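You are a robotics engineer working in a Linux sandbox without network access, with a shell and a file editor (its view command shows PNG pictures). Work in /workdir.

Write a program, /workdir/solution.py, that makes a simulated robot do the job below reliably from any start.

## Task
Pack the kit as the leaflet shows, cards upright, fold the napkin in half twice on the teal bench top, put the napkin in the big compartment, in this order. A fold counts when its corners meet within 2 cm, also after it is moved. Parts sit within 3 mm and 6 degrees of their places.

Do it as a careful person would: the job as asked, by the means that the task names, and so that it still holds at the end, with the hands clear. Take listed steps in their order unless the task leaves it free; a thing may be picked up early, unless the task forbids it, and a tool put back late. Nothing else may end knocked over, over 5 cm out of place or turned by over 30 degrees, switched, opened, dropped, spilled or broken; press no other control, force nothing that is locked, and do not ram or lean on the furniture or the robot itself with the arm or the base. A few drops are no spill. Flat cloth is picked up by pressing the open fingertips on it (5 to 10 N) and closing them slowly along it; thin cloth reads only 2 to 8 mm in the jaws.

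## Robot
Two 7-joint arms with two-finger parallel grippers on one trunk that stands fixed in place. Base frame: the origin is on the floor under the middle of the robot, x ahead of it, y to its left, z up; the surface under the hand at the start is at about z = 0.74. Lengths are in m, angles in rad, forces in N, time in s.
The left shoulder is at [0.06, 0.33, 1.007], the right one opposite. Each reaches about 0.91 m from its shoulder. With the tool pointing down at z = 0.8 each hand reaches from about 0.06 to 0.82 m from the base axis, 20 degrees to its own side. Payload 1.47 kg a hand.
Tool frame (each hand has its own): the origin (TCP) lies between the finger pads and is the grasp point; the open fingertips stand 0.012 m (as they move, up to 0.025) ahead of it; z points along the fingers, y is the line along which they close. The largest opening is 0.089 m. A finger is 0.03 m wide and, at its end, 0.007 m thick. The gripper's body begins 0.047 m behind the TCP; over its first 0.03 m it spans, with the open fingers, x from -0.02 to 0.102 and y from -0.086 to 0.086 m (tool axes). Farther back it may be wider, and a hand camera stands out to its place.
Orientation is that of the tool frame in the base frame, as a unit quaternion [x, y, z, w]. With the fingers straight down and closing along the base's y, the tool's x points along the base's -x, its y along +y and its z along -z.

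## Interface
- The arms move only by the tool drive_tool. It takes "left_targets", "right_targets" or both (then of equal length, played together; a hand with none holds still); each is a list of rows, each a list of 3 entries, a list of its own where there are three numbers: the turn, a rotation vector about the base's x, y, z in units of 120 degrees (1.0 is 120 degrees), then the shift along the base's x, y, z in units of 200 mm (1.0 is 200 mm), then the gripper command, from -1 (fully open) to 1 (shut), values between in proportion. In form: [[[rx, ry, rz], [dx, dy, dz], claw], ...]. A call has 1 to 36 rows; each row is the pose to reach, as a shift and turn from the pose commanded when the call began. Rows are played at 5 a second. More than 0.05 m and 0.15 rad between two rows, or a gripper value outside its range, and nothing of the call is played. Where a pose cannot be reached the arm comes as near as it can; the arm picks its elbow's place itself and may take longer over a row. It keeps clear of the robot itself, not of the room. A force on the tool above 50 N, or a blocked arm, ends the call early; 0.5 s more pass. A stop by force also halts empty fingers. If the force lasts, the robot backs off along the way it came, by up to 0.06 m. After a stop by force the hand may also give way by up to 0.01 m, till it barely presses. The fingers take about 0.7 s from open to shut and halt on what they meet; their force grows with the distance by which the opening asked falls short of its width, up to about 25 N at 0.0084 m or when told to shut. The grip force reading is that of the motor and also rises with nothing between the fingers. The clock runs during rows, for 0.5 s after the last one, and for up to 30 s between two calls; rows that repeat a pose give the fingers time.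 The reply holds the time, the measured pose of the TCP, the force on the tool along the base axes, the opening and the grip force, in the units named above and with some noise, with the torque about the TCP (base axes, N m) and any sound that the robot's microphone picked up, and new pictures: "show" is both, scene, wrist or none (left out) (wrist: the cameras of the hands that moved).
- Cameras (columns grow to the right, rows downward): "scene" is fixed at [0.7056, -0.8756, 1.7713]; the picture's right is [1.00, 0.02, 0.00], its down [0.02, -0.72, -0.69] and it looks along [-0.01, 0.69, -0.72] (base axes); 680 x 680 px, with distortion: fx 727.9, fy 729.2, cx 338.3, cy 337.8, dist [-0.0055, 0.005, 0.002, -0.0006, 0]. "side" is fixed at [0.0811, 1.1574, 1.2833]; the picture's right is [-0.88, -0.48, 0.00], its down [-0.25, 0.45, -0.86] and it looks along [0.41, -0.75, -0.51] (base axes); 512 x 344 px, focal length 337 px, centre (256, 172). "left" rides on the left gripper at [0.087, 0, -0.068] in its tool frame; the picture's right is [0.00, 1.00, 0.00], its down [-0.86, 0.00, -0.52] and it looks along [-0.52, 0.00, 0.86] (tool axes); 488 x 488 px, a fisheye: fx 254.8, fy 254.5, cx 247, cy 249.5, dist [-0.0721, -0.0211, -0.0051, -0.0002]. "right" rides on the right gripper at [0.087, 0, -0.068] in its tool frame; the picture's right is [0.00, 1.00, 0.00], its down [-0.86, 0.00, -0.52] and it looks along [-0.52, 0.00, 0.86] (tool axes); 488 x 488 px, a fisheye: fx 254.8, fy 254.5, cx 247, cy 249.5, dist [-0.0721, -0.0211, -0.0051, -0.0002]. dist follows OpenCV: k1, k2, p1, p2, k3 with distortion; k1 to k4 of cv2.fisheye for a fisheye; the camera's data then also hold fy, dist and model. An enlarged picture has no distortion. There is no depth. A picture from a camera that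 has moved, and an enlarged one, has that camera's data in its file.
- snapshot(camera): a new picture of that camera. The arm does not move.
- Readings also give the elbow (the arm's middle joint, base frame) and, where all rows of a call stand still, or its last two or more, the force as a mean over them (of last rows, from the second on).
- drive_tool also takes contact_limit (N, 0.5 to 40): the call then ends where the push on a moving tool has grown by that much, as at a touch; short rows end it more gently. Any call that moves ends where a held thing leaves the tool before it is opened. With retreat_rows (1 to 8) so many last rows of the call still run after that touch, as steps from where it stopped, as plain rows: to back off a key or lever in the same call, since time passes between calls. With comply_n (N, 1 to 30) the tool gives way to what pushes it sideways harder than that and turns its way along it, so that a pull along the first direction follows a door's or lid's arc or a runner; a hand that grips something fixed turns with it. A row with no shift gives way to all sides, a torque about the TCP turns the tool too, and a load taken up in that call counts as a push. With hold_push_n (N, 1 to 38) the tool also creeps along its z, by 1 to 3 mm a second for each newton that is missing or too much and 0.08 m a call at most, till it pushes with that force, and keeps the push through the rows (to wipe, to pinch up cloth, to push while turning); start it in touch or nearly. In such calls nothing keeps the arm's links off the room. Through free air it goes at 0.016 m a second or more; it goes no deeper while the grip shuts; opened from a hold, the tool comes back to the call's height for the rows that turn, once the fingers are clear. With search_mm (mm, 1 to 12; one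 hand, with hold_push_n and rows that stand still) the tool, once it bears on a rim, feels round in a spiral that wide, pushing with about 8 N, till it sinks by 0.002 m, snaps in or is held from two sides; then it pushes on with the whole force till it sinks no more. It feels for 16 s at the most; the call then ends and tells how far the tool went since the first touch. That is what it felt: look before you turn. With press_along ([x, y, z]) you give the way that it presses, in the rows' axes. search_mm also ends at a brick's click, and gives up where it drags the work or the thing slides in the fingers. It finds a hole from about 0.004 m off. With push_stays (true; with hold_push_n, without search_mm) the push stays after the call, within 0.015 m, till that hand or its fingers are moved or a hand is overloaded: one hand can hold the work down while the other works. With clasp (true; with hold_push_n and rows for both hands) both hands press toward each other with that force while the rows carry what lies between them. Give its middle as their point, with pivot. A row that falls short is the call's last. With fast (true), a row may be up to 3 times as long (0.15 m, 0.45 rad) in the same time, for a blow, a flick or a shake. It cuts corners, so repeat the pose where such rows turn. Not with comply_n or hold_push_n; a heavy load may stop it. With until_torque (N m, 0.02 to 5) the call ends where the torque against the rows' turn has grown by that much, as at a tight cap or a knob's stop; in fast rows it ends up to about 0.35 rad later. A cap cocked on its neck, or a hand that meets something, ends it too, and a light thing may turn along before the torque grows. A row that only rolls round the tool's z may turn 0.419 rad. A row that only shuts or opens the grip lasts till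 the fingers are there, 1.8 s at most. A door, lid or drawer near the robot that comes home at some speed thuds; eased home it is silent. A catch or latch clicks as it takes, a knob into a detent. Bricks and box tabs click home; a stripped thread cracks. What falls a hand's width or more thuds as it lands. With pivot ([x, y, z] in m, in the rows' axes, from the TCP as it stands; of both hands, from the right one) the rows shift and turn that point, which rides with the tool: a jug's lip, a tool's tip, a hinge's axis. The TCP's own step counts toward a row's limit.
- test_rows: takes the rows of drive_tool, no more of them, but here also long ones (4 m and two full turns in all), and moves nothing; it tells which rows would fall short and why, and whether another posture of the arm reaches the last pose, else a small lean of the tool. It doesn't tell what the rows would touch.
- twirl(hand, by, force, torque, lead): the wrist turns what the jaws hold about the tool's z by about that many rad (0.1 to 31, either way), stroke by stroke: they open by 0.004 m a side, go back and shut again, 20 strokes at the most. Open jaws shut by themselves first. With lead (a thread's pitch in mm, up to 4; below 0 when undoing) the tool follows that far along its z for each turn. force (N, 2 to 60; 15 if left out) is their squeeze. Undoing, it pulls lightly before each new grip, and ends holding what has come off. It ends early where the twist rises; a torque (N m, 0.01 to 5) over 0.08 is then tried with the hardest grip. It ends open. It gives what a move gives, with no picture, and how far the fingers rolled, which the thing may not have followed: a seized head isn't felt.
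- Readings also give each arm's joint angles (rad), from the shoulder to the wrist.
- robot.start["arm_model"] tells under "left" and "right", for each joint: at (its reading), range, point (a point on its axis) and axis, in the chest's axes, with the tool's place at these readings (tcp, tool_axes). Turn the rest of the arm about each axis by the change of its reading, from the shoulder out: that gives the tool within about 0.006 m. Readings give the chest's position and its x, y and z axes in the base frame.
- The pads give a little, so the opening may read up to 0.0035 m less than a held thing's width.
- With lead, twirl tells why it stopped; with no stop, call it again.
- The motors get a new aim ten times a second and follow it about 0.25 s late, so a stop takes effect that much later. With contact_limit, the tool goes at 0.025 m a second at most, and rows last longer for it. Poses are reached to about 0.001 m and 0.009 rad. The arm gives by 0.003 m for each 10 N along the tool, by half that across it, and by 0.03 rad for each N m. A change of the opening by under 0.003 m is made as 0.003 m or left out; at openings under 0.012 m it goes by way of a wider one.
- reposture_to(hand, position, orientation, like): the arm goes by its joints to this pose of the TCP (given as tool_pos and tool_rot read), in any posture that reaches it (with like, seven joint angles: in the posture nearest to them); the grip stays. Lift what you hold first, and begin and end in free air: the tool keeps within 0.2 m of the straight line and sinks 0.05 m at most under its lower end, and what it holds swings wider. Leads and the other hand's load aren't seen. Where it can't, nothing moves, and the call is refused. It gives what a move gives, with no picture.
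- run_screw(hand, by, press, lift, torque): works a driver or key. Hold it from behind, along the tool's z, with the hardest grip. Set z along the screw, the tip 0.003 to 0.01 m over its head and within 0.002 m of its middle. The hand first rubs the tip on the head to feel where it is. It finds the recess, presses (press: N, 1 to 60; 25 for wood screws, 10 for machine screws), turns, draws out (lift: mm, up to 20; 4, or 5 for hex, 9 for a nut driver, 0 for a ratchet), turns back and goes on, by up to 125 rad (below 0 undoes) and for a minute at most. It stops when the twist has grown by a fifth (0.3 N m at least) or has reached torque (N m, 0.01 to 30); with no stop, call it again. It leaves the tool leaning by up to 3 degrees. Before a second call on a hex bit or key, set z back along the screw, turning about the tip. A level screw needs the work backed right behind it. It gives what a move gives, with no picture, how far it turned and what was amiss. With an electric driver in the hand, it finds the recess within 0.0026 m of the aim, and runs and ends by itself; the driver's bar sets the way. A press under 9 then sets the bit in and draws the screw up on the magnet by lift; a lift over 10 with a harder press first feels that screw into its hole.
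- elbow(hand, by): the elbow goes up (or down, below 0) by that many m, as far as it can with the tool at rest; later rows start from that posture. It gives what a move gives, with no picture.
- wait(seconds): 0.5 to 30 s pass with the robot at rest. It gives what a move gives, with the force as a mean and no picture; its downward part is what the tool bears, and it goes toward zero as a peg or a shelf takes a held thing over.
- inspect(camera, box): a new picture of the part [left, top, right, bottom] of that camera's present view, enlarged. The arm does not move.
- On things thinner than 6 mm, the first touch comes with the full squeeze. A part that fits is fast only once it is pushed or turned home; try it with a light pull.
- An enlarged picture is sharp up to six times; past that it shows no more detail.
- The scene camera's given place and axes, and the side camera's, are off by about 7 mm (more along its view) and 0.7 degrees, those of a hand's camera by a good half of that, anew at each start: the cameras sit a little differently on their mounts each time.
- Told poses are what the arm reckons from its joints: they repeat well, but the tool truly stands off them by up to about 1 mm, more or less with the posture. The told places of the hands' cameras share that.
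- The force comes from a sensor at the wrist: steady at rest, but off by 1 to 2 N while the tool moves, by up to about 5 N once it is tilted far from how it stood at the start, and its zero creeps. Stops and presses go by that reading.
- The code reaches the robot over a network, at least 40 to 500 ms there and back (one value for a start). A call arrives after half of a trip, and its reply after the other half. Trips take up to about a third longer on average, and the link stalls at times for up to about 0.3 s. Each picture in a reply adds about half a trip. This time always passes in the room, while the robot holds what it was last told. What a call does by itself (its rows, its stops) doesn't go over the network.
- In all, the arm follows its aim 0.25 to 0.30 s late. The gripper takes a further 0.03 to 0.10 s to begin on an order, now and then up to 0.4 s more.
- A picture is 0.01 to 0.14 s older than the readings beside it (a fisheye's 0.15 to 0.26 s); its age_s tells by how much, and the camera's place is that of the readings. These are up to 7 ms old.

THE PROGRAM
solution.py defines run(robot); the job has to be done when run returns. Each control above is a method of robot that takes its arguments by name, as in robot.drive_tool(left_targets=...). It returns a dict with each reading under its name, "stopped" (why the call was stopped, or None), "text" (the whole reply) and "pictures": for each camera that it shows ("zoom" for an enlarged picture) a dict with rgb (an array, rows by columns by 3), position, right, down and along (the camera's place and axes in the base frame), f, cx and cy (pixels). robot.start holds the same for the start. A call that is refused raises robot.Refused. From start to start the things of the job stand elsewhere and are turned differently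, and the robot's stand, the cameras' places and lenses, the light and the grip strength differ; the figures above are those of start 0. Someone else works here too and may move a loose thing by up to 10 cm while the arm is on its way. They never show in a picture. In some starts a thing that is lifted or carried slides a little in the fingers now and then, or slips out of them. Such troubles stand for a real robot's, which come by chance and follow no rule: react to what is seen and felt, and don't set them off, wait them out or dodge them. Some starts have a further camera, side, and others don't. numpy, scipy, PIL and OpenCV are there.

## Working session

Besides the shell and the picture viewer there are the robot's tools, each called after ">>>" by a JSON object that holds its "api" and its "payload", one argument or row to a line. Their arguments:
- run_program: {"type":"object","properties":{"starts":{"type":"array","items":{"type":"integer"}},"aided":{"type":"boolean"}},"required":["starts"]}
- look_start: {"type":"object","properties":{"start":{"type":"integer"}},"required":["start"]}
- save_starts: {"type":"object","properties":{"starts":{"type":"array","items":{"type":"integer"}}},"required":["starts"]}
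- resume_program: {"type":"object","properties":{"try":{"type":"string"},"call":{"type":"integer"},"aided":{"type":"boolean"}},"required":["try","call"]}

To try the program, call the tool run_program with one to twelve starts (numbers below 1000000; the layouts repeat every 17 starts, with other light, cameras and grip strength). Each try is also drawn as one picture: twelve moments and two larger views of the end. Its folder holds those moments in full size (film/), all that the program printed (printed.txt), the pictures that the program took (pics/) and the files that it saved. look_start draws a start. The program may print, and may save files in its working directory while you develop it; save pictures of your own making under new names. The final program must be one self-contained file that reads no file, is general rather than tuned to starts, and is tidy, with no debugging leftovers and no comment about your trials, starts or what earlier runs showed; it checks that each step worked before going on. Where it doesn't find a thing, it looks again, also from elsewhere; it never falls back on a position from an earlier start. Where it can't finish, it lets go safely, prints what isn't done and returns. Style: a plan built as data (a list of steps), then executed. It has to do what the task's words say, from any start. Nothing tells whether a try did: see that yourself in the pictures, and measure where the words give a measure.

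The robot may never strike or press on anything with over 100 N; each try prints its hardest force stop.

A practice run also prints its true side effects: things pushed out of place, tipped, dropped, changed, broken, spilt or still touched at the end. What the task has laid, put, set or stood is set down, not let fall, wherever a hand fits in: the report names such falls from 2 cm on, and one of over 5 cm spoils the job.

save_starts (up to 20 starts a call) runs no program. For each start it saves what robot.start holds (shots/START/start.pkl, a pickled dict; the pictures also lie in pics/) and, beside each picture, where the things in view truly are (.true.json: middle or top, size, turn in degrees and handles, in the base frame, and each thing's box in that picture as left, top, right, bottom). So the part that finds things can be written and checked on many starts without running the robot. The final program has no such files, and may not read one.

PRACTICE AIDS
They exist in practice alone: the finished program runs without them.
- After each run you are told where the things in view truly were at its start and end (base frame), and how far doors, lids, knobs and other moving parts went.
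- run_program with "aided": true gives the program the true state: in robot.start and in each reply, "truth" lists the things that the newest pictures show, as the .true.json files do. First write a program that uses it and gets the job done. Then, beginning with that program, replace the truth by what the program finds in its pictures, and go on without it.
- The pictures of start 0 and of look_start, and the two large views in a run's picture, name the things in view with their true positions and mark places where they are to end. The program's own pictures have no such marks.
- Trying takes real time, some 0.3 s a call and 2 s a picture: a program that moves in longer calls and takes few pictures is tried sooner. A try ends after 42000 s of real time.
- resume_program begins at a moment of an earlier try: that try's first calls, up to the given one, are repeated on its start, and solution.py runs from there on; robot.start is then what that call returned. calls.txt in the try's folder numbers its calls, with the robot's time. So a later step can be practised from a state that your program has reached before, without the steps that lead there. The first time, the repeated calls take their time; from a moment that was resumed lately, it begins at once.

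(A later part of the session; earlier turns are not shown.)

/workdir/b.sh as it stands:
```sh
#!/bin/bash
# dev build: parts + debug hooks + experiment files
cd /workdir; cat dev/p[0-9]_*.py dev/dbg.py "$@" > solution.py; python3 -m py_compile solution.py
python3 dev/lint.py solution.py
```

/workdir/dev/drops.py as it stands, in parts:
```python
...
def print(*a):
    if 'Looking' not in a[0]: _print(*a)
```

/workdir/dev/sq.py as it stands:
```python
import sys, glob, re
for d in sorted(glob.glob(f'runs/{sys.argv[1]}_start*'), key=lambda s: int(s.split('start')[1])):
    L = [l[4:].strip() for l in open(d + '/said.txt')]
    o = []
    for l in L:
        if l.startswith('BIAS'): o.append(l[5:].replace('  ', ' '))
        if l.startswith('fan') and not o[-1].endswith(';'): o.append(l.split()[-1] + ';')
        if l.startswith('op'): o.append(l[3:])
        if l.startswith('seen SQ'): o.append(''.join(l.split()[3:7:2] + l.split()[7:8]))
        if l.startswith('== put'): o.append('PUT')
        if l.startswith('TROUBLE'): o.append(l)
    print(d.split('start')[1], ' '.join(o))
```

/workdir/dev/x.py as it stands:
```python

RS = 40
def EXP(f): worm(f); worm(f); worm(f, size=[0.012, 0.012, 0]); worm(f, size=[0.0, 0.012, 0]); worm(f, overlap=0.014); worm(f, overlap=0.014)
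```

>>> {"api": "run_program", "payload": {
  "starts": [137,138,139,140,141,142,143,144,155],
  "aided": true
}}

```text
start 137: the program ran to its end; ended at 447 s after 273 calls; force stops 0; side effects: none; picture: runs/120_start137/film.png
truly, at the start (base frame, m): gift box middle [0.61, -0.001, 0.758], turned -91.0 degrees; dill seed jar middle [0.83, -0.345, 0.773], turned 126.0 degrees; mustard seed jar middle [0.333, -0.166, 0.773], turned 85.0 degrees; chilli flake jar middle [0.607, -0.228, 0.773], turned -103.0 degrees; peppercorn jar middle [0.505, -0.236, 0.773], turned 97.0 degrees; garlic bulb middle [0.425, -0.362, 0.766], turned -34.0 degrees; salt pot middle [0.545, -0.326, 0.769], turned -143.0 degrees; vinegar bottle middle [0.655, -0.311, 0.793], turned 87.0 degrees; wooden tamper middle [0.759, -0.345, 0.785], turned -44.0 degrees; box divider middle [0.639, -0.154, 0.767], turned 0.0 degrees; gift card middle [0.809, -0.154, 0.773], turned 0.0 degrees; kit price ticket middle [0.71, -0.23, 0.769], turned -117.0 degrees; napkin middle [0.607, 0.375, 0.742], its own corners [[0.41, 0.469, 0.741], [0.513, 0.181, 0.741], [0.805, 0.278, 0.741], [0.699, 0.575, 0.741]], 92% lying open; teal bench top top [0.613, 0.14, 0.74], turned -90.0 degrees; big compartment top [0.554, -0.001, 0.746], turned -91.0 degrees; cup tread middle [0.488, -0.76, 0.746], turned -90.0 degrees
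truly, at the end (base frame, m): gift box middle [0.61, -0.001, 0.758], turned -91.0 degrees; dill seed jar middle [0.83, -0.345, 0.773], turned 126.0 degrees; mustard seed jar middle [0.333, -0.166, 0.773], turned 85.0 degrees; chilli flake jar middle [0.607, -0.228, 0.773], turned -103.0 degrees; peppercorn jar middle [0.505, -0.236, 0.773], turned 97.0 degrees; garlic bulb middle [0.425, -0.362, 0.766], turned -34.0 degrees; salt pot middle [0.545, -0.326, 0.769], turned -143.0 degrees; vinegar bottle middle [0.655, -0.311, 0.793], turned 87.0 degrees; wooden tamper middle [0.759, -0.345, 0.785], turned -44.0 degrees; box divider middle [0.639, -0.154, 0.767], turned 0.0 degrees; gift card middle [0.809, -0.154, 0.773], turned 0.0 degrees; kit price ticket middle [0.71, -0.23, 0.769], turned -117.0 degrees; napkin middle [0.538, 0.0, 0.753], its own corners [[0.463, 0.073, 0.747], [0.483, 0.083, 0.751], [0.473, 0.076, 0.75], [0.475, 0.076, 0.748]], 22% lying open; teal bench top top [0.613, 0.14, 0.74], turned -90.0 degrees; big compartment top [0.554, -0.001, 0.746], turned -91.0 degrees; cup tread middle [0.488, -0.76, 0.746], turned -90.0 degrees

start 138: the program ran to its end; ended at 378 s after 238 calls; force stops 0; side effects: none; picture: runs/120_start138/film.png
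truly, at the start (base frame, m): gift box middle [0.568, 0.052, 0.758], turned -92.0 degrees; dill seed jar middle [0.302, -0.126, 0.773], turned 165.0 degrees; mustard seed jar middle [0.623, -0.242, 0.773], turned 55.0 degrees; chilli flake jar middle [0.612, -0.331, 0.773], turned 174.0 degrees; peppercorn jar middle [0.555, -0.254, 0.773], turned 91.0 degrees; garlic bulb middle [0.38, -0.127, 0.766], turned 72.0 degrees; salt pot middle [0.54, -0.164, 0.769], turned -179.0 degrees; vinegar bottle middle [0.884, -0.172, 0.793], turned -49.0 degrees; wooden tamper middle [0.701, -0.195, 0.785], turned 160.0 degrees; box divider middle [0.595, -0.109, 0.767], turned -1.0 degrees; gift card middle [0.765, -0.112, 0.773], turned -1.0 degrees; kit price ticket middle [0.794, -0.246, 0.769], turned -89.0 degrees; napkin middle [0.586, 0.447, 0.742], its own corners [[0.391, 0.543, 0.741], [0.49, 0.254, 0.741], [0.783, 0.348, 0.741], [0.68, 0.645, 0.741]], 93% lying open; teal bench top top [0.613, 0.19, 0.74], turned -90.0 degrees; big compartment top [0.512, 0.054, 0.746], turned -92.0 degrees; cup tread middle [0.488, -0.71, 0.746], turned -90.0 degrees
truly, at the end (base frame, m): gift box middle [0.568, 0.052, 0.758], turned -92.0 degrees; dill seed jar middle [0.302, -0.126, 0.773], turned 165.0 degrees; mustard seed jar middle [0.623, -0.242, 0.773], turned 55.0 degrees; chilli flake jar middle [0.612, -0.331, 0.773], turned 174.0 degrees; peppercorn jar middle [0.555, -0.254, 0.773], turned 91.0 degrees; garlic bulb middle [0.38, -0.127, 0.766], turned 72.0 degrees; salt pot middle [0.54, -0.164, 0.769], turned -179.0 degrees; vinegar bottle middle [0.884, -0.172, 0.793], turned -49.0 degrees; wooden tamper middle [0.701, -0.195, 0.785], turned 160.0 degrees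; box divider middle [0.595, -0.109, 0.767], turned -1.0 degrees; gift card middle [0.765, -0.112, 0.773], turned -1.0 degrees; kit price ticket middle [0.794, -0.246, 0.769], turned -89.0 degrees; napkin middle [0.5, 0.053, 0.751], its own corners [[0.427, 0.125, 0.747], [0.419, 0.122, 0.749], [0.419, 0.115, 0.748], [0.426, 0.121, 0.748]], 24% lying open; teal bench top top [0.613, 0.19, 0.74], turned -90.0 degrees; big compartment top [0.512, 0.054, 0.746], turned -92.0 degrees; cup tread middle [0.488, -0.71, 0.746], turned -90.0 degrees

start 139: the program ran to its end; ended at 677 s after 359 calls; force stops 0; side effects: none; picture: runs/120_start139/film.png
truly, at the start (base frame, m): gift box middle [0.51, -0.079, 0.758], turned -89.0 degrees; dill seed jar middle [0.599, -0.325, 0.773], turned 15.0 degrees; mustard seed jar middle [0.759, -0.476, 0.773], turned -62.0 degrees; chilli flake jar middle [0.596, -0.38, 0.773], turned 160.0 degrees; peppercorn jar middle [0.459, -0.283, 0.773], turned -54.0 degrees; garlic bulb middle [0.688, -0.356, 0.766], turned -167.0 degrees; salt pot middle [0.444, -0.487, 0.769], turned 60.0 degrees; vinegar bottle middle [0.577, -0.496, 0.793], turned 111.0 degrees; wooden tamper middle [0.905, -0.324, 0.785], turned 159.0 degrees; box divider middle [0.629, -0.26, 0.767], turned 1.0 degrees; gift card middle [0.799, -0.258, 0.773], turned 1.0 degrees; kit price ticket middle [0.759, -0.338, 0.769], turned -105.0 degrees; napkin middle [0.637, 0.262, 0.742], its own corners [[0.471, 0.403, 0.741], [0.497, 0.098, 0.741], [0.803, 0.117, 0.741], [0.777, 0.431, 0.741]], 93% lying open; teal bench top top [0.613, 0.04, 0.74], turned -90.0 degrees; big compartment top [0.454, -0.081, 0.746], turned -89.0 degrees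; cup tread middle [0.488, -0.86, 0.746], turned -90.0 degrees
truly, at the end (base frame, m): gift box middle [0.51, -0.079, 0.758], turned -89.0 degrees; dill seed jar middle [0.599, -0.325, 0.773], turned 15.0 degrees; mustard seed jar middle [0.759, -0.476, 0.773], turned -62.0 degrees; chilli flake jar middle [0.596, -0.38, 0.773], turned 160.0 degrees; peppercorn jar middle [0.459, -0.283, 0.773], turned -54.0 degrees; garlic bulb middle [0.688, -0.356, 0.766], turned -167.0 degrees; salt pot middle [0.444, -0.487, 0.769], turned 60.0 degrees; vinegar bottle middle [0.577, -0.496, 0.793], turned 111.0 degrees; wooden tamper middle [0.905, -0.324, 0.785], turned 159.0 degrees; box divider middle [0.629, -0.26, 0.767], turned 1.0 degrees; gift card middle [0.799, -0.258, 0.773], turned 1.0 degrees; kit price ticket middle [0.759, -0.338, 0.769], turned -105.0 degrees; napkin middle [0.454, -0.08, 0.751], its own corners [[0.394, 0.0, 0.747], [0.367, -0.02, 0.749], [0.365, -0.026, 0.747], [0.391, -0.003, 0.747]], 25% lying open; teal bench top top [0.613, 0.04, 0.74], turned -90.0 degrees; big compartment top [0.454, -0.081, 0.746], turned -89.0 degrees; cup tread middle [0.488, -0.86, 0.746], turned -90.0 degrees

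start 140: the program ran to its end; ended at 457 s after 290 calls; force stops 0; side effects: none; picture: runs/120_start140/film.png
truly, at the start (base frame, m): gift box middle [0.631, -0.161, 0.758], turned -90.0 degrees; dill seed jar middle [0.597, -0.43, 0.773], turned 55.0 degrees; mustard seed jar middle [0.303, -0.295, 0.773], turned -2.0 degrees; chilli flake jar middle [0.916, -0.206, 0.773], turned -141.0 degrees; peppercorn jar middle [0.402, -0.322, 0.773], turned 72.0 degrees; garlic bulb middle [0.419, -0.427, 0.766], turned -168.0 degrees; salt pot middle [0.703, -0.442, 0.769], turned 52.0 degrees; vinegar bottle middle [0.656, -0.549, 0.793], turned -92.0 degrees; wooden tamper middle [0.495, -0.56, 0.785], turned 176.0 degrees; box divider middle [0.576, -0.321, 0.767], turned 1.0 degrees; gift card middle [0.746, -0.319, 0.773], turned 1.0 degrees; kit price ticket middle [0.822, -0.39, 0.769], turned -72.0 degrees; napkin middle [0.563, 0.199, 0.742], its own corners [[0.405, 0.349, 0.741], [0.414, 0.043, 0.741], [0.721, 0.045, 0.741], [0.712, 0.36, 0.741]], 92% lying open; teal bench top top [0.613, -0.01, 0.74], turned -90.0 degrees; big compartment top [0.575, -0.161, 0.746], turned -90.0 degrees; divider rack middle [0.631, -0.321, 0.748], turned 1.0 degrees
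truly, at the end (base frame, m): gift box middle [0.631, -0.161, 0.758], turned -90.0 degrees; dill seed jar middle [0.597, -0.43, 0.773], turned 55.0 degrees; mustard seed jar middle [0.303, -0.295, 0.773], turned -2.0 degrees; chilli flake jar middle [0.916, -0.206, 0.773], turned -141.0 degrees; peppercorn jar middle [0.402, -0.322, 0.773], turned 72.0 degrees; garlic bulb middle [0.419, -0.427, 0.766], turned -168.0 degrees; salt pot middle [0.703, -0.442, 0.769], turned 52.0 degrees; vinegar bottle middle [0.656, -0.549, 0.793], turned -92.0 degrees; wooden tamper middle [0.495, -0.56, 0.785], turned 176.0 degrees; box divider middle [0.576, -0.321, 0.767], turned 1.0 degrees; gift card middle [0.746, -0.319, 0.773], turned 1.0 degrees; kit price ticket middle [0.822, -0.39, 0.769], turned -72.0 degrees; napkin middle [0.553, -0.151, 0.753], its own corners [[0.49, -0.08, 0.747], [0.487, -0.061, 0.747], [0.479, -0.103, 0.749], [0.488, -0.088, 0.748]], 24% lying open; teal bench top top [0.613, -0.01, 0.74], turned -90.0 degrees; big compartment top [0.575, -0.161, 0.746], turned -90.0 degrees; cup tread middle [0.488, -0.91, 0.746], turned -90.0 degrees

start 141: the program ran to its end; ended at 575 s after 298 calls; force stops 0; side effects: none; picture: runs/120_start141/film.png
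truly, at the start (base frame, m): gift box middle [0.574, -0.039, 0.758], turned -84.0 degrees; dill seed jar middle [0.405, -0.261, 0.773], turned 38.0 degrees; mustard seed jar middle [0.468, -0.295, 0.773], turned 16.0 degrees; chilli flake jar middle [0.883, -0.318, 0.773], turned -31.0 degrees; peppercorn jar middle [0.678, -0.428, 0.773], turned 133.0 degrees; garlic bulb middle [0.609, -0.289, 0.766], turned -140.0 degrees; salt pot middle [0.714, -0.364, 0.769], turned -67.0 degrees; vinegar bottle middle [0.514, -0.371, 0.793], turned 132.0 degrees; wooden tamper middle [0.534, -0.297, 0.785], turned -97.0 degrees; box divider middle [0.569, -0.213, 0.767], turned 2.0 degrees; gift card middle [0.739, -0.208, 0.773], turned 2.0 degrees; kit price ticket middle [0.818, -0.291, 0.769], turned -69.0 degrees; napkin middle [0.607, 0.343, 0.742], its own corners [[0.428, 0.467, 0.741], [0.483, 0.167, 0.741], [0.787, 0.216, 0.741], [0.729, 0.525, 0.741]], 92% lying open; teal bench top top [0.613, 0.09, 0.74], turned -90.0 degrees; big compartment top [0.518, -0.044, 0.746], turned -84.0 degrees; cup tread middle [0.488, -0.81, 0.746], turned -90.0 degrees
truly, at the end (base frame, m): gift box middle [0.574, -0.039, 0.758], turned -84.0 degrees; dill seed jar middle [0.405, -0.261, 0.773], turned 38.0 degrees; mustard seed jar middle [0.468, -0.295, 0.773], turned 16.0 degrees; chilli flake jar middle [0.883, -0.318, 0.773], turned -31.0 degrees; peppercorn jar middle [0.678, -0.428, 0.773], turned 133.0 degrees; garlic bulb middle [0.609, -0.289, 0.766], turned -140.0 degrees; salt pot middle [0.714, -0.364, 0.769], turned -67.0 degrees; vinegar bottle middle [0.514, -0.371, 0.793], turned 132.0 degrees; wooden tamper middle [0.534, -0.297, 0.785], turned -97.0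 degrees; box divider middle [0.569, -0.213, 0.767], turned 2.0 degrees; gift card middle [0.739, -0.208, 0.773], turned 2.0 degrees; kit price ticket middle [0.818, -0.291, 0.769], turned -69.0 degrees; napkin middle [0.509, -0.039, 0.751], its own corners [[0.428, 0.021, 0.747], [0.438, 0.045, 0.752], [0.439, 0.036, 0.749], [0.428, 0.016, 0.747]], 25% lying open; teal bench top top [0.613, 0.09, 0.74], turned -90.0 degrees; big compartment top [0.518, -0.044, 0.746], turned -84.0 degrees; cup tread middle [0.488, -0.81, 0.746], turned -90.0 degrees

start 142: the program ran to its end; ended at 519 s after 281 calls; force stops 0; side effects: none; picture: runs/120_start142/film.png
truly, at the start (base frame, m): gift box middle [0.583, -0.058, 0.758], turned -88.0 degrees; dill seed jar middle [0.415, -0.346, 0.773], turned 85.0 degrees; mustard seed jar middle [0.558, -0.281, 0.773], turned 135.0 degrees; chilli flake jar middle [0.852, -0.201, 0.773], turned -104.0 degrees; peppercorn jar middle [0.643, -0.349, 0.773], turned 100.0 degrees; garlic bulb middle [0.716, -0.377, 0.766], turned 59.0 degrees; salt pot middle [0.292, -0.299, 0.769], turned -120.0 degrees; vinegar bottle middle [0.54, -0.346, 0.793], turned -172.0 degrees; wooden tamper middle [0.341, -0.135, 0.785], turned 136.0 degrees; box divider middle [0.584, -0.217, 0.767], turned 0.0 degrees; gift card middle [0.754, -0.216, 0.773], turned 0.0 degrees; kit price ticket middle [0.841, -0.297, 0.769], turned -97.0 degrees; napkin middle [0.631, 0.345, 0.742], its own corners [[0.456, 0.475, 0.741], [0.501, 0.172, 0.741], [0.806, 0.211, 0.741], [0.759, 0.523, 0.741]], 92% lying open; teal bench top top [0.613, 0.09, 0.74], turned -90.0 degrees; big compartment top [0.527, -0.06, 0.746], turned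 -88.0 degrees; divider rack middle [0.639, -0.217, 0.748], turned 0.0 degrees
truly, at the end (base frame, m): gift box middle [0.583, -0.058, 0.758], turned -88.0 degrees; dill seed jar middle [0.415, -0.346, 0.773], turned 85.0 degrees; mustard seed jar middle [0.558, -0.281, 0.773], turned 135.0 degrees; chilli flake jar middle [0.852, -0.201, 0.773], turned -104.0 degrees; peppercorn jar middle [0.643, -0.349, 0.773], turned 100.0 degrees; garlic bulb middle [0.716, -0.377, 0.766], turned 59.0 degrees; salt pot middle [0.292, -0.299, 0.769], turned -120.0 degrees; vinegar bottle middle [0.54, -0.346, 0.793], turned -172.0 degrees; wooden tamper middle [0.341, -0.135, 0.785], turned 136.0 degrees; box divider middle [0.584, -0.217, 0.767], turned 0.0 degrees; gift card middle [0.754, -0.216, 0.773], turned 0.0 degrees; kit price ticket middle [0.841, -0.297, 0.769], turned -97.0 degrees; napkin middle [0.517, -0.061, 0.752], its own corners [[0.436, 0.002, 0.747], [0.441, 0.013, 0.753], [0.434, 0.001, 0.75], [0.433, -0.005, 0.748]], 24% lying open; teal bench top top [0.613, 0.09, 0.74], turned -90.0 degrees; big compartment top [0.527, -0.06, 0.746], turned -88.0 degrees; cup tread middle [0.488, -0.81, 0.746], turned -90.0 degrees

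start 143: the program ran to its end; ended at 647 s after 337 calls; force stops 0; side effects: none; picture: runs/120_start143/film.png
truly, at the start (base frame, m): gift box middle [0.615, -0.036, 0.758], turned -93.0 degrees; dill seed jar middle [0.425, -0.27, 0.773], turned 75.0 degrees; mustard seed jar middle [0.622, -0.28, 0.773], turned -47.0 degrees; chilli flake jar middle [0.569, -0.386, 0.773], turned -154.0 degrees; peppercorn jar middle [0.343, -0.272, 0.773], turned -38.0 degrees; garlic bulb middle [0.344, -0.366, 0.766], turned 99.0 degrees; salt pot middle [0.73, -0.449, 0.769], turned -83.0 degrees; vinegar bottle middle [0.682, -0.278, 0.793], turned -2.0 degrees; wooden tamper middle [0.843, -0.338, 0.785], turned 63.0 degrees; box divider middle [0.632, -0.208, 0.767], turned -4.0 degrees; gift card middle [0.802, -0.219, 0.773], turned -4.0 degrees; kit price ticket middle [0.739, -0.362, 0.769], turned -92.0 degrees; napkin middle [0.626, 0.312, 0.742], its own corners [[0.454, 0.445, 0.741], [0.493, 0.142, 0.741], [0.799, 0.175, 0.741], [0.758, 0.488, 0.741]], 93% lying open; teal bench top top [0.613, 0.09, 0.74], turned -90.0 degrees; big compartment top [0.559, -0.033, 0.746], turned -93.0 degrees; cup tread middle [0.488, -0.81, 0.746], turned -90.0 degrees
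truly, at the end (base frame, m): gift box middle [0.615, -0.036, 0.758], turned -93.0 degrees; dill seed jar middle [0.425, -0.27, 0.773], turned 75.0 degrees; mustard seed jar middle [0.622, -0.28, 0.773], turned -47.0 degrees; chilli flake jar middle [0.569, -0.386, 0.773], turned -154.0 degrees; peppercorn jar middle [0.343, -0.272, 0.773], turned -38.0 degrees; garlic bulb middle [0.344, -0.366, 0.766], turned 99.0 degrees; salt pot middle [0.73, -0.449, 0.769], turned -83.0 degrees; vinegar bottle middle [0.682, -0.278, 0.793], turned -2.0 degrees; wooden tamper middle [0.843, -0.338, 0.785], turned 63.0 degrees; box divider middle [0.632, -0.208, 0.767], turned -4.0 degrees; gift card middle [0.802, -0.219, 0.773], turned -4.0 degrees; kit price ticket middle [0.739, -0.362, 0.769], turned -92.0 degrees; napkin middle [0.541, -0.031, 0.752], its own corners [[0.474, 0.038, 0.747], [0.485, 0.056, 0.754], [0.472, 0.047, 0.751], [0.473, 0.035, 0.747]], 23% lying open; teal bench top top [0.613, 0.09, 0.74], turned -90.0 degrees; big compartment top [0.559, -0.033, 0.746], turned -93.0 degrees; cup tread middle [0.488, -0.81, 0.746], turned -90.0 degrees

start 144: the program ran to its end; ended at 415 s after 259 calls; force stops 0; side effects: none; picture: runs/120_start144/film.png
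truly, at the start (base frame, m): gift box middle [0.64, -0.07, 0.758], turned -89.0 degrees; dill seed jar middle [0.586, -0.343, 0.773], turned -137.0 degrees; mustard seed jar middle [0.695, -0.336, 0.773], turned -77.0 degrees; chilli flake jar middle [0.517, -0.428, 0.773], turned 149.0 degrees; peppercorn jar middle [0.58, -0.509, 0.773], turned 19.0 degrees; garlic bulb middle [0.849, -0.426, 0.766], turned -35.0 degrees; salt pot middle [0.871, -0.324, 0.769], turned -84.0 degrees; vinegar bottle middle [0.4, -0.348, 0.793], turned -82.0 degrees; wooden tamper middle [0.448, -0.475, 0.785], turned 58.0 degrees; box divider middle [0.522, -0.263, 0.767], turned -5.0 degrees; gift card middle [0.691, -0.277, 0.773], turned -5.0 degrees; kit price ticket middle [0.741, -0.407, 0.769], turned -68.0 degrees; napkin middle [0.591, 0.266, 0.742], its own corners [[0.431, 0.414, 0.741], [0.444, 0.108, 0.741], [0.751, 0.115, 0.741], [0.738, 0.429, 0.741]], 93% lying open; teal bench top top [0.613, 0.04, 0.74], turned -90.0 degrees; big compartment top [0.584, -0.071, 0.746], turned -89.0 degrees; cup tread middle [0.488, -0.86, 0.746], turned -90.0 degrees
truly, at the end (base frame, m): gift box middle [0.64, -0.07, 0.758], turned -89.0 degrees; dill seed jar middle [0.586, -0.343, 0.773], turned -137.0 degrees; mustard seed jar middle [0.695, -0.336, 0.773], turned -77.0 degrees; chilli flake jar middle [0.517, -0.428, 0.773], turned 149.0 degrees; peppercorn jar middle [0.58, -0.509, 0.773], turned 19.0 degrees; garlic bulb middle [0.849, -0.426, 0.766], turned -35.0 degrees; salt pot middle [0.871, -0.324, 0.769], turned -84.0 degrees; vinegar bottle middle [0.4, -0.348, 0.793], turned -82.0 degrees; wooden tamper middle [0.448, -0.475, 0.785], turned 58.0 degrees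; box divider middle [0.522, -0.263, 0.767], turned -5.0 degrees; gift card middle [0.691, -0.277, 0.773], turned -5.0 degrees; kit price ticket middle [0.741, -0.407, 0.769], turned -68.0 degrees; napkin middle [0.572, -0.068, 0.753], its own corners [[0.517, 0.013, 0.747], [0.493, -0.003, 0.747], [0.497, -0.002, 0.747], [0.516, 0.011, 0.747]], 24% lying open; teal bench top top [0.613, 0.04, 0.74], turned -90.0 degrees; big compartment top [0.584, -0.071, 0.746], turned -89.0 degrees; cup tread middle [0.488, -0.86, 0.746], turned -90.0 degrees

start 155: the program ran to its end; ended at 459 s after 289 calls; force stops 0; side effects: none; picture: runs/120_start155/film.png
truly, at the start (base frame, m): gift box middle [0.568, 0.052, 0.758], turned -92.0 degrees; dill seed jar middle [0.302, -0.126, 0.773], turned 165.0 degrees; mustard seed jar middle [0.623, -0.242, 0.773], turned 55.0 degrees; chilli flake jar middle [0.612, -0.331, 0.773], turned 174.0 degrees; peppercorn jar middle [0.555, -0.254, 0.773], turned 91.0 degrees; garlic bulb middle [0.38, -0.127, 0.766], turned 72.0 degrees; salt pot middle [0.54, -0.164, 0.769], turned -179.0 degrees; vinegar bottle middle [0.884, -0.172, 0.793], turned -49.0 degrees; wooden tamper middle [0.701, -0.195, 0.785], turned 160.0 degrees; box divider middle [0.595, -0.109, 0.767], turned -1.0 degrees; gift card middle [0.765, -0.112, 0.773], turned -1.0 degrees; kit price ticket middle [0.794, -0.246, 0.769], turned -89.0 degrees; napkin middle [0.586, 0.447, 0.742], its own corners [[0.391, 0.543, 0.741], [0.49, 0.254, 0.741], [0.783, 0.348, 0.741], [0.68, 0.645, 0.741]], 93% lying open; teal bench top top [0.613, 0.19, 0.74], turned -90.0 degrees; big compartment top [0.512, 0.054, 0.746], turned -92.0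 degrees; cup tread middle [0.488, -0.71, 0.746], turned -90.0 degrees
truly, at the end (base frame, m): gift box middle [0.568, 0.052, 0.758], turned -92.0 degrees; dill seed jar middle [0.302, -0.126, 0.773], turned 165.0 degrees; mustard seed jar middle [0.623, -0.242, 0.773], turned 55.0 degrees; chilli flake jar middle [0.612, -0.331, 0.773], turned 174.0 degrees; peppercorn jar middle [0.555, -0.254, 0.773], turned 91.0 degrees; garlic bulb middle [0.38, -0.127, 0.766], turned 72.0 degrees; salt pot middle [0.54, -0.164, 0.769], turned -179.0 degrees; vinegar bottle middle [0.884, -0.172, 0.793], turned -49.0 degrees; wooden tamper middle [0.701, -0.195, 0.785], turned 160.0 degrees; box divider middle [0.595, -0.109, 0.767], turned -1.0 degrees; gift card middle [0.765, -0.112, 0.773], turned -1.0 degrees; kit price ticket middle [0.794, -0.246, 0.769], turned -89.0 degrees; napkin middle [0.504, 0.059, 0.751], its own corners [[0.445, 0.137, 0.747], [0.425, 0.129, 0.747], [0.431, 0.137, 0.747], [0.445, 0.134, 0.748]], 24% lying open; teal bench top top [0.613, 0.19, 0.74], turned -90.0 degrees; big compartment top [0.512, 0.054, 0.746], turned -92.0 degrees; cup tread middle [0.488, -0.71, 0.746], turned -90.0 degrees
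```

```bash
cd /workdir; python3 dev/sq.py 120; cat dev/nv.py
```

```text
137 [11,-2,-3][-7,2,6]19 U21; B20 w1.3/5 [10,3,3][-12,-5,-2]16 U19; B20 w1.5/5 [13,10,9][-13,-11,-8]19 U19; pinch [9,5,5][-5,-6,-4]11 U13; PUT [10,8,20][-7,-7,-11]23
138 [14,6,5][-7,-8,-2]15 U17; pinch [-3,3,0][-2,-4,2]6 U8; PUT [1,-7,-8][-7,-2,2]13
139 [14,-10,-12][-4,15,16]33 U34; B50 w26.1/None [5,-16,-19][2,21,24]32 U35; B50 w1.2/5 [25,4,0][-18,3,5]34 U35; B50 w26.1/None [15,-6,-9][-13,6,10]33 U38; pinch [12,-14,-17][-14,7,11]38 U41; pinch [7,-20,-23][-13,7,11]39 U41; pinch [4,-25,-29][-10,11,14]41 PUT [2,-25,-28][-6,15,18]39
140 [10,-11,-13][-6,17,19]34 L34; B50 w1.5/5 [12,2,0][-12,9,11]27 U26; B50 w1.5/5 [2,4,2][-33,4,8]41 L6; B50 w1.5/8.5 [-1,3,2][-49,-22,-15]49 U26; pinch [-2,-3,-5][-49,-26,-18]49 U5; PUT [6,-2,-4][-42,-27,-19]43
141 [12,-3,-6][-7,8,13]27 U28; B50 w1.2/8.5 [14,-4,-7][-17,2,6]31 U33; B50 w2.0/7 [11,14,12][-20,-18,-13]23 L27; pinch [6,9,7][-12,-14,-10]18 U17; PUT [-1,9,9][-9,-29,-24]31
142 [7,-7,-12][-5,16,22]33 L34; B20 w1.6/5 [0,9,5][-11,-6,-1]12 L14; pinch [7,10,7][-14,-16,-11]20 U21; pinch [2,4,-1][-10,-12,-7]14 U2; PUT [8,9,6][-12,-18,-11]20
143 [13,-9,-13][-6,9,14]32 U33; B20 w25.8/None [9,-17,-20][2,27,31]40 U45; B20 w2.0/7 [25,2,-1][-23,1,5]38 U59; B20 w2.4/5 [26,25,22][-17,-19,-14]32 U31; pinch [10,4,2][-13,-19,-15]20 U18; pinch [9,4,1][-9,-18,-13]18 U14; PUT [12,10,10][-10,-22,-19]25
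144 [12,-3,-5][-6,7,10]24 U26; A [10,-4,-5][-8,5,5]20 U27; A [7,-7,-8][-6,5,4]19 U25; A [4,-11,-14][-4,7,5]20 U22; PUT [-4,-23,-24][1,14,16]29
155 [12,1,-1][-4,-3,0]13 U14; A [10,-2,-6][-4,-5,-2]16 U14; A [10,-4,-6][-6,-6,-2]16 U26; A [9,-5,-7][-4,-5,-1]16 U24; pinch [-4,-19,-20][6,4,8]22 U8; PUT [-6,-20,-20][8,6,9]22
# montage of rectified napkin views from the pics of an unaided run: nv.py size runs..
import sys, glob, json, importlib.util, numpy as np, cv2
from PIL import Image
spec = importlib.util.spec_from_file_location('S', '/workdir/bak/final_106.py'); S = importlib.util.module_from_spec(spec); spec.loader.exec_module(S)
size = int(sys.argv[1]); rows = []
for run in sys.argv[2:]:
    row = []
    for f in sorted(glob.glob(f'/workdir/runs/{run}/pics/*_left.png'))[2:]:
        d = json.load(open(f[:-3] + 'json')); d['rgb'] = np.array(Image.open(f).convert('RGB'))
        if not 1.0 < d['position'][2] < 1.06: continue
        v = S.View(d); R = v.eye.R @ np.array([[0, 1, 0], [-0.857, 0, -0.516], [-0.516, 0, 0.857]]); v.tcp = S.Pose(v.eye.p - R @ S.EYE, R)
        c = S.find_cloth(v)
        if not c or c.sides(0).max() > 0.2: continue
        fr = c.facing(0); xs = np.arange(-0.09, 0.09, 0.18 / size)
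        im = S.sample(v.rgb, v.project(fr(np.stack([*np.meshgrid(xs, -xs), np.full((len(xs), len(xs)), 0.004)], -1))))[:size, :size].copy()
        cv2.putText(im, run[-3:] + ':' + f.split('/')[-1][:3], (2, 12), 0, 0.45, (0, 0, 0), 1); row.append(im)
    rows.append(row)
n = max(map(len, rows))
Image.fromarray(np.vstack([np.hstack(r + [np.zeros_like(r[0])] * (n - len(r))) for r in rows])).save('/tmp/m1.png')
```

```bash
cd /workdir; cat dev/ex3.py | cut -c1-260; cat dev/ops.py | cut -c1-260
```

```text
I = lambda v: str((np.array(v) * 1000).round().astype(int).tolist()).replace(' ', '')
def nip(folder, f, t, overlap=0.005, a=0.025, force=5, tilt=12):
    hand = folder.rig.left; h, l = t[np.argmin(t @ [1, 1, 0])], t[np.argmax(t @ [1, 1, 0])]; span = (l - h) @ [1, 1, 0] / 2
    B = f(l + [a, -overlap - span * a / 0.3, 0]); A = f(h + [overlap + span * a / 0.3, -a, 0])
    width = norm(B - A) - 0.007; yaw = bearing(B - A) - np.pi / 2
    pose = tips_at((A + B) / 2 + (folder.level + 0.005) * UP - 0.015 * np.cos(rad(tilt)) * heading(yaw), yaw, -rad(tilt), width)
    hand.grip(width); hand.go(pose + 0.04 * UP); hand.move(pose, pace=0.02)
    stroke([hand], width, 0.016, force)
def lug(folder, f, t, size, opening, overlap, force=6, tilt=6, case=1):
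    hand = folder.rig.left; shift = f.R @ size; back = 0.016 + opening / 2; corner = np.array([max(t[1:3, 0]), max(t[1:3, 1]), 0])
    if case == 1: point, yaw = f(corner + [back, 0.015 - overlap, 0]), f.yaw + np.pi / 2
    else: point, yaw, tilt = f(corner + [0.02, -0.008 - opening / 2, 0]), f.yaw, 0
    pose = tips_at(point + (folder.level + 0.006) * UP, yaw, rad(tilt), opening)
    hand.grip(opening); hand.go(pose + 0.04 * UP); hand.move(pose, pace=0.02)
    gather([hand], opening, 0, force); low = hand.pose; width = hand.width
    hand.move(low + 0.003 * UP, low + (0.003 * UP + shift), low + (shift - 0.003 * UP), pace=0.006)
    stroke([hand], 0, opening, force)
    return width
def tighten(self, allowed):
    first = self.rng.integers(5)
    for k in range(7):
        TAG[0] = 'z'; self.hand.look(self.cloth.outline, pad=12); TAG[0] = ''
        f = self.cloth.facing(0); t = f.inv()(C(self.rig)) * [1, 1, 0]; low = (t[0] + t[3]) / 2; size = (low - t[2]).clip(-0.014, 0.014); kind = (first + k) % 5; w = 0
        if norm(size) < 0.007: size = np.array([0.012, 0.012, 0]) * self.rng.choice([-1, 1]); kind = kind or 1
        if kind == 0: nip(self, f, t)
        else: w = lug(self, f, t, size, *[None, (0.04, 0.018), (0.056, 0.018), (0.026, 0.018), (0.03, 0, 6, 0, 2)][kind])
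        self.rig.left.move(self.rig.left.pose + 0.04 * UP); self.see(self.cloth.frame.p, 0.28)
        u = f.inv()(C(self.rig)); now = (u[0] + u[3]) / 2
        say('W', ['nip', 'w40', 'w56', 'w26', 'y30'][kind], I(w), 'L1L2', I((t - low)[1:3, :2]), 'by', I(size[:2]), 'moved', I((u - now - t + low)[1:3, :2]), 'all', I((now - low)[:2]), 'MAX', I(norm(u - u[:, None], axis=-1).max()))
    raise Trouble('done')
Folder.tighten = tighten
_find = Folder.find
def find(self):
    self.rng = np.random.default_rng(int(self.rig.robot.start['left_tool_pos'][0] * 1e4)); bias = self.rng.choice([-0.005, -0.004, 0.006]); LEAD[0] += bias; say('BIAS', bias * 1000); _find(self)
Folder.find = find
_pm = pinch_middle
def pinch_middle(rig, along):
    out = _pm(rig, along); rig.move({h: [h.pose + 0.015 * UP] for h in rig.hands}, hold=2); ends = open_corners(rig.left.look())
    say('BIAS after', np.array([(ends.mean(0) - tip_frame(hand).p) @ unit(ends[0] - ends[1]) for hand in rig.hands]) * 1000); return out
# true corner moves between successive overhead views of the folded napkin
import sys, glob, pickle, numpy as np
out = {}
for d in sorted(sum([glob.glob(f'/workdir/runs/{r}_start*') for r in sys.argv[1:]], [])):
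    L = sum([pickle.load(open(f, 'rb')) for f in sorted(glob.glob(d + '/log*.pkl'))], []); S = []
    for e in L:
        if e['tag'] != 'see' or not e.get('truth'): continue
        T = {t['name']: t for t in (e['truth']['things'] if isinstance(e['truth'], dict) else e['truth'])}
        if 'napkin' not in T: continue
        c = np.array(T['napkin']['own_corners'])[[1, 2, 3, 0]] * 1000
        if np.linalg.norm(c - c[:, None], axis=-1).max() < 70 and (not S or abs(c - S[-1]).max() > 0.5): S.append(c)
    if S: out[d.split('/')[-1]] = np.array(S)
pickle.dump(out, open('/tmp/ops.pkl', 'wb')); print(len(out))
```

```bash
cd /workdir
cat r.sh; cat dev/ex1.py | cut -c1-240 | head -40; grep -n "" runs/120_start144/calls.txt | grep -i "inspect" | head; grep -i inspect runs/120_start143/calls.txt | head -3; grep -i inspect runs/120_start141/calls.txt | head -3;  grep -h "fix" runs/120_start144/said.txt
```

```text
#!/bin/bash
# resume build: parameters as arguments (python lines)
cd /workdir; printf '%s\n' "" "$@" > dev/x.py; ./b.sh dev/pk.py dev/full.py dev/res.py dev/ex1.py dev/x.py

def glance(folder, tag):
    rig = folder.rig; hand = rig.left
    hand.go(hand.arm.eased(overhead(folder.cloth.frame.p, 0, 0.28)), hold=3); hand.grip(OPEN)
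    view = hand.look(); folder.cloth = find_cloth(view, folder.level + 0.002); peek(folder, tag, view)
def truefan(folder):
    f = folder.cloth.facing(0); t = f.inv()(C(folder.rig)) * [1, 1, 0]
    return f, t[1], t[np.argmin(t @ [1, 1, 0])], t[np.argmax(t @ [1, 1, 0])]
def drag(folder, case, overlap=0.005, back=0.022, force=2, slant=0.8, gain=1.0, roll=5, size=None):
    rig = folder.rig; hand = rig.left; f, top, h, l = truefan(folder)
    along, out, corner = (np.array([1., 0, 0]), np.array([0, 1., 0]), l) if case == 1 else (np.array([0, -1., 0]), np.array([-1., 0, 0]), h)
    span = (l - h) @ [1, 1, 0] / 2 if size is None else size
    contact = f(corner + back * along - (overlap + span * back / 0.15) * out) + (folder.level + 0.005) * UP
    o = f.R @ out; yaw = f.yaw + (np.pi / 2 if case == 2 else 0)
    pose = tips_at(0.007 * o, yaw, 0, 0); pose = Pose(contact, turn(-rad(roll) * np.cross(UP, o))) @ pose
    hand.grip(0.0); hand.go(pose + 0.04 * UP); hand.move(pose, pace=0.02)
    goal = pose + gain * span * (f.R @ (-along - slant * out))
    hand.play([pose] * 8 + between(pose, [goal], 0.003) + [goal], hold_push_n=force, press_along=[0, 0, -1])
    say('drag', case, overlap, back, force, slant, gain, 'span', round(span * 1000), 'z', round((tip_frame(hand).p[2] - BENCH) * 1000, 1), hand.read('contact_force'))
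    hand.move(hand.pose + 0.04 * UP)
    glance(folder, 'seen')
def run(robot):
    rig, packer = resumed(robot); folder = Folder(rig, packer); folder.size = 0.318; folder.level = LEVEL
    try:
        view = rig.left.look(); folder.cloth = find_cloth(view, LEVEL + 0.002); peek(folder, 'seen', view)
        say('box frame', packer.box.inv()(C(rig))[1] * 1000)
        EXP(folder)
    finally:
        dump(); print('\n'.join(s[4:] for s in SAID if 'lies' not in s[:10] and 'stroke' not in s[:12] and 'UNWIND' not in s))
LEVEL = 0.0
def nip(folder, overlap=0.005, a=0.025, b=0.025, force=5, gain=1.0, tilt=12, size=None):
    rig = folder.rig; hand = rig.left; f, top, h, l = truefan(folder)
    span = (l - h) @ [1, 1, 0] / 2
    B = f(l + [a, -overlap - span * a / 0.3, 0]); A = f(h + [overlap + span * b / 0.3, -b, 0])
    width = norm(B - A) - 0.007; yaw = bearing(B - A) - np.pi / 2
    pose = tips_at((A + B) / 2 + (folder.level + 0.005) * UP - 0.015 * np.cos(rad(tilt)) * heading(yaw), yaw, -rad(tilt), width)
    hand.grip(width); hand.go(pose + 0.04 * UP); hand.move(pose, pace=0.02)
    end = max(0.0136, width - (size or gain * (f.R @ (l - h)) @ unit(B - A)))
    widths = [width] * 7 + list(np.linspace(width, end, max(2, int((width - end) / 0.0035) + 1))[1:]) + [end] * 2
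    hand.play([Pose(pose.p, turn([0, 0, 0.003 * (-1) ** k * (k > 5)]) @ pose.R) for k in range(len(widths))], [claw_for(w) for w in widths], hold_push_n=force, press_along=[0, 0, -1])
11:11 19.1 s inspect
13:13 21.9 s inspect
15:15 25.8 s inspect
17:17 28.7 s inspect
19:19 30.7 s inspect
21:21 32.2 s inspect
37:37 53.0 s inspect
39:39 55.8 s inspect
41:41 59.8 s inspect
43:43 62.5 s inspect
11 22.6 s inspect
13 26.3 s inspect
15 31.0 s inspect
11 22.2 s inspect
13 25.6 s inspect
15 30.4 s inspect
  7 fix [[2.986, -0.565, -2.078, 8.044, 0.761, -3.929], [0.0, 0.0, 0.0, 0.0, 0.0, 0.0]] [0.6388, -0.0699, 0.74] 0.0165
 14 fix [[2.986, -0.565, -2.078, 8.044, 0.761, -3.929], [1.389, -1.168, -6.636, 5.798, -0.855, 1.903]] [0.6395, -0.0699, 0.74] 0.0155
```

```bash
cd /workdir; for s in 144 143 141; do grep -i inspect runs/120_start$s/calls.txt | awk '$1>100' | head -2; done; cat dev/mkresume.py | cut -c1-300
```

```text
152 238.9 s inspect
169 265.7 s inspect
163 309.1 s inspect
194 363.4 s inspect
165 309.6 s inspect
196 370.9 s inspect
# writes dev/res.py: what a resumed dev run needs from the start reply (arm model, camera data), and the calibration of that try
import sys, pickle, numpy as np, glob, re
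def plain(x):
    if isinstance(x, dict): return {k: plain(v) for k, v in x.items() if k not in ('rgb', 'text')}
    return x.tolist() if isinstance(x, np.ndarray) else x
S, F = {}, {}
for run in sys.argv[1:]:
    n = int(run.split('start')[1]); s = plain(pickle.load(open(f'/workdir/shots/{n}/start.pkl', 'rb')))
    s['pictures'] = {k: dict(s['pictures'][k], rgb=None) for k in ('left', 'right')}; S[n] = s
    line = [l for l in open(f'/workdir/runs/{run}/said.txt') if ' fix [' in l][-1].split('fix ')[1]
    F[n] = eval(re.sub(r'\] (?=[\[\-\d])', '], ', line))
open('/workdir/dev/res.py', 'w').write(f'''
STARTS0 = {S!r}
FIXES = {F!r}
def resumed(robot):
    now = dict(robot.start); robot.start = STARTS0[RS]; rig = Rig(robot); rig.note(now); packer = Packer(rig)
    fixes, box, yaw = FIXES[RS]; packer.box = upright(box, yaw)
    for h, fix in zip(rig.hands, fixes):
        h.fix = np.array(fix) / 1000; h.wide.rgb = np.zeros((488, 488, 3), np.uint8); h.claw = claw_for(h.width) if h.width > 0.012 else 1.0
    return rig, packer
''')
```

```bash
cd /workdir; python3 - <<'E'
import glob,re,numpy as np
nums=lambda s:[float(x) for x in re.findall(r'-?\d+\.?\d*',s)]
for r in ('115','116','117','118','120'):
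  for d in sorted(glob.glob(f'runs/{r}_start*')):
    L=[l[4:].strip() for l in open(d+'/said.txt')]
    k=[i for i,l in enumerate(L) if l.startswith('== fold the napkin again')][0]; L=L[k:]
    j=[i for i,l in enumerate(L) if l.startswith('seen SQ')][0]; L=L[:j+1]
    H=lambda l:(lambda n:'(%5.1f,%5.1f)'%((n[1]+n[2])/2-n[0],(n[4]+n[5])/2-n[3]))(nums(l))
    g=lambda p:[l for l in L if l.startswith(p)]
    b=g('BIAS'); c=g('centre')
    print(d[5:], 'cen',np.round(nums(c[-1]),1).tolist(),len(c), 's',np.round(nums(b[-1])[:2],1).tolist() if b else '', len(b), 'hang',H(g('hang SQ')[0]) if g('hang SQ') else '', 'laid',H(g('laid SQ')[0]),'seen',H(L[-1]))
E
```

```text
115_start137 cen [0.2, -0.3] 4 s  0 hang ( 15.5, -6.0) laid ( 11.0, -8.0) seen ( 11.0,-10.0)
115_start138 cen [-0.3, 0.8] 5 s  0 hang ( -6.0,  9.5) laid ( -9.0,  6.5) seen ( -7.5,  7.5)
115_start139 cen [0.1, -1.0] 4 s  0 hang ( -2.0,  5.0) laid ( -3.0, -1.0) seen ( -3.5, -0.5)
115_start140 cen [-0.0, -0.3] 3 s  0 hang ( -7.0,  8.5) laid (-14.0,  6.0) seen (-13.0,  8.0)
115_start141 cen [-0.7, -0.5] 4 s  0 hang ( -6.0, 10.0) laid (-10.0, 10.0) seen ( -8.5, 11.5)
115_start142 cen [0.6, -0.3] 5 s  0 hang (  3.0, -5.0) laid (  1.5, -7.5) seen (  0.5, -7.0)
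115_start143 cen [0.7, -0.3] 4 s  0 hang (  0.0,  0.5) laid ( -2.5, -2.0) seen ( -3.0, -1.5)
115_start144 cen [-0.1, -0.7] 4 s  0 hang (  7.0,  6.0) laid (  3.5,  2.0) seen (  3.5,  0.5)
116_start137 cen [-0.4, -0.2] 4 s [5.9, -0.8] 1 hang ( 10.5, -4.5) laid (  7.5, -6.5) seen (  6.0, -8.0)
116_start138 cen [0.5, -0.4] 5 s [-5.3, -3.5] 1 hang ( -9.0, -5.5) laid (-14.5, -4.5) seen (-15.0, -0.5)
116_start139 cen [0.1, -0.1] 5 s [-1.9, 3.1] 1 hang (-10.5,  3.5) laid (-15.5,  3.0) seen (-15.0,  6.0)
116_start140 cen [0.5, 0.0] 4 s [-3.2, 2.0] 1 hang (-12.5,  9.5) laid (-16.5, 10.0) seen (-15.5, 11.5)
116_start141 cen [1.6, -0.0] 5 s [-5.5, 5.3] 1 hang (-12.5, 14.0) laid (-17.5, 15.0) seen (-15.5, 18.0)
116_start142 cen [-0.4, 0.7] 5 s [8.5, 0.1] 1 hang ( 18.5, -9.5) laid ( 15.5,-10.5) seen ( 13.0,-12.0)
116_start143 cen [0.3, -0.4] 5 s [9.1, 0.8] 1 hang ( 19.0, -9.5) laid ( 12.5,-10.5) seen ( 13.0,-13.0)
116_start144 cen [-0.9, 0.7] 5 s [2.7, 0.1] 1 hang (  9.0, -4.0) laid (  6.0, -6.0) seen (  3.5, -7.0)
117_start145 cen [-0.3, 0.0] 5 s [-1.9, -8.1] 4 hang ( 10.0, -6.5) laid (  2.5, -6.0) seen (  3.0, -6.0)
117_start146 cen [0.5, -0.3] 5 s [-0.3, -0.0] 2 hang ( 14.5, -7.5) laid ( 12.0, -9.5) seen ( 10.0,-11.0)
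117_start147 cen [-0.5, 0.6] 4 s [-1.4, 1.2] 1 hang (-17.5, 17.5) laid (-21.5, 15.5) seen (-20.0, 19.0)
117_start148 cen [0.9, -0.7] 5 s [0.3, -0.7] 2 hang (  9.0, -3.0) laid (  6.5, -3.5) seen (  4.5, -4.5)
117_start149 cen [0.0, -0.2] 4 s [-1.1, -7.8] 4 hang (  8.0, -9.5) laid ( -0.5, -6.5) seen ( -0.5, -5.5)
117_start150 cen [-1.0, -0.5] 5 s [4.4, 0.2] 4 hang ( 15.5, -3.0) laid ( 10.0, -3.0) seen (  8.5, -3.5)
117_start151 cen [-0.6, -0.2] 4 s [-2.4, -3.9] 4 hang (  2.5, -2.5) laid ( -6.5,  3.5) seen ( -6.0,  5.0)
117_start152 cen [-0.8, 0.2] 5 s [0.2, -5.9] 4 hang (  6.0, -7.5) laid (  1.0, -8.5) seen (  0.5, -8.5)
118_start120 cen [-0.1, -1.4] 6 s  0 hang ( 10.0, -9.5) laid (  7.0,-10.0) seen (  3.5,-10.5)
118_start138 cen [0.8, -0.7] 3 s  0 hang (  3.0,  4.5) laid ( -1.5,  2.5) seen ( -0.5,  3.0)
118_start141 cen [-0.3, 0.5] 3 s  0 hang (  8.0,  1.0) laid (  5.5, -1.5) seen (  5.5, -2.5)
118_start142 cen [-0.6, -0.2] 3 s  0 hang ( -1.0,  3.0) laid ( -7.0,  4.5) seen ( -5.5,  5.5)
118_start143 cen [-0.3, -0.5] 4 s  0 hang (  0.5,  4.5) laid ( -1.0,  2.0) seen ( -1.0,  1.0)
118_start146 cen [-1.4, 0.4] 5 s  0 hang (  0.5, -4.5) laid ( -1.0, -6.0) seen ( -1.5, -5.5)
118_start147 cen [-0.0, 0.6] 5 s  0 hang (  3.5, -0.5) laid (  2.0, -2.5) seen (  1.5, -3.5)
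118_start152 cen [-0.3, 0.4] 5 s  0 hang (  0.0, -3.5) laid ( -4.5, -1.0) seen ( -5.5,  0.0)
120_start137 cen [0.6, -0.9] 3 s  0 hang (-10.0,  9.5) laid (-15.0,  8.5) seen (-13.5, 11.0)
120_start138 cen [1.8, 0.4] 6 s  0 hang ( -3.5,  0.0) laid ( -8.0, -0.5) seen ( -8.5,  2.0)
120_start139 cen [-0.3, 0.3] 5 s  0 hang (-16.5,  8.0) laid (-27.5, 17.0) seen (-25.0, 19.5)
120_start140 cen [-0.0, 0.6] 5 s  0 hang (-20.5, 20.0) laid (-25.0, 20.5) seen (-22.0, 24.0)
120_start141 cen [-0.3, 3.6] 5 s  0 hang (-11.0, 11.5) laid (-19.0, 15.5) seen (-16.5, 17.5)
120_start142 cen [1.0, 0.0] 6 s  0 hang (-14.0, 21.0) laid (-19.0, 21.0) seen (-16.5, 24.0)
120_start143 cen [-0.2, 0.4] 4 s  0 hang (-22.5, 13.0) laid (-26.5, 12.0) seen (-24.0, 17.5)
120_start144 cen [-1.4, -1.0] 6 s  0 hang (-13.5, 13.0) laid (-18.0, 11.5) seen (-16.0, 14.5)
120_start155 cen [-0.1, 0.9] 5 s  0 hang ( -8.5,  3.0) laid (-12.0,  1.5) seen (-12.0,  2.5)
```

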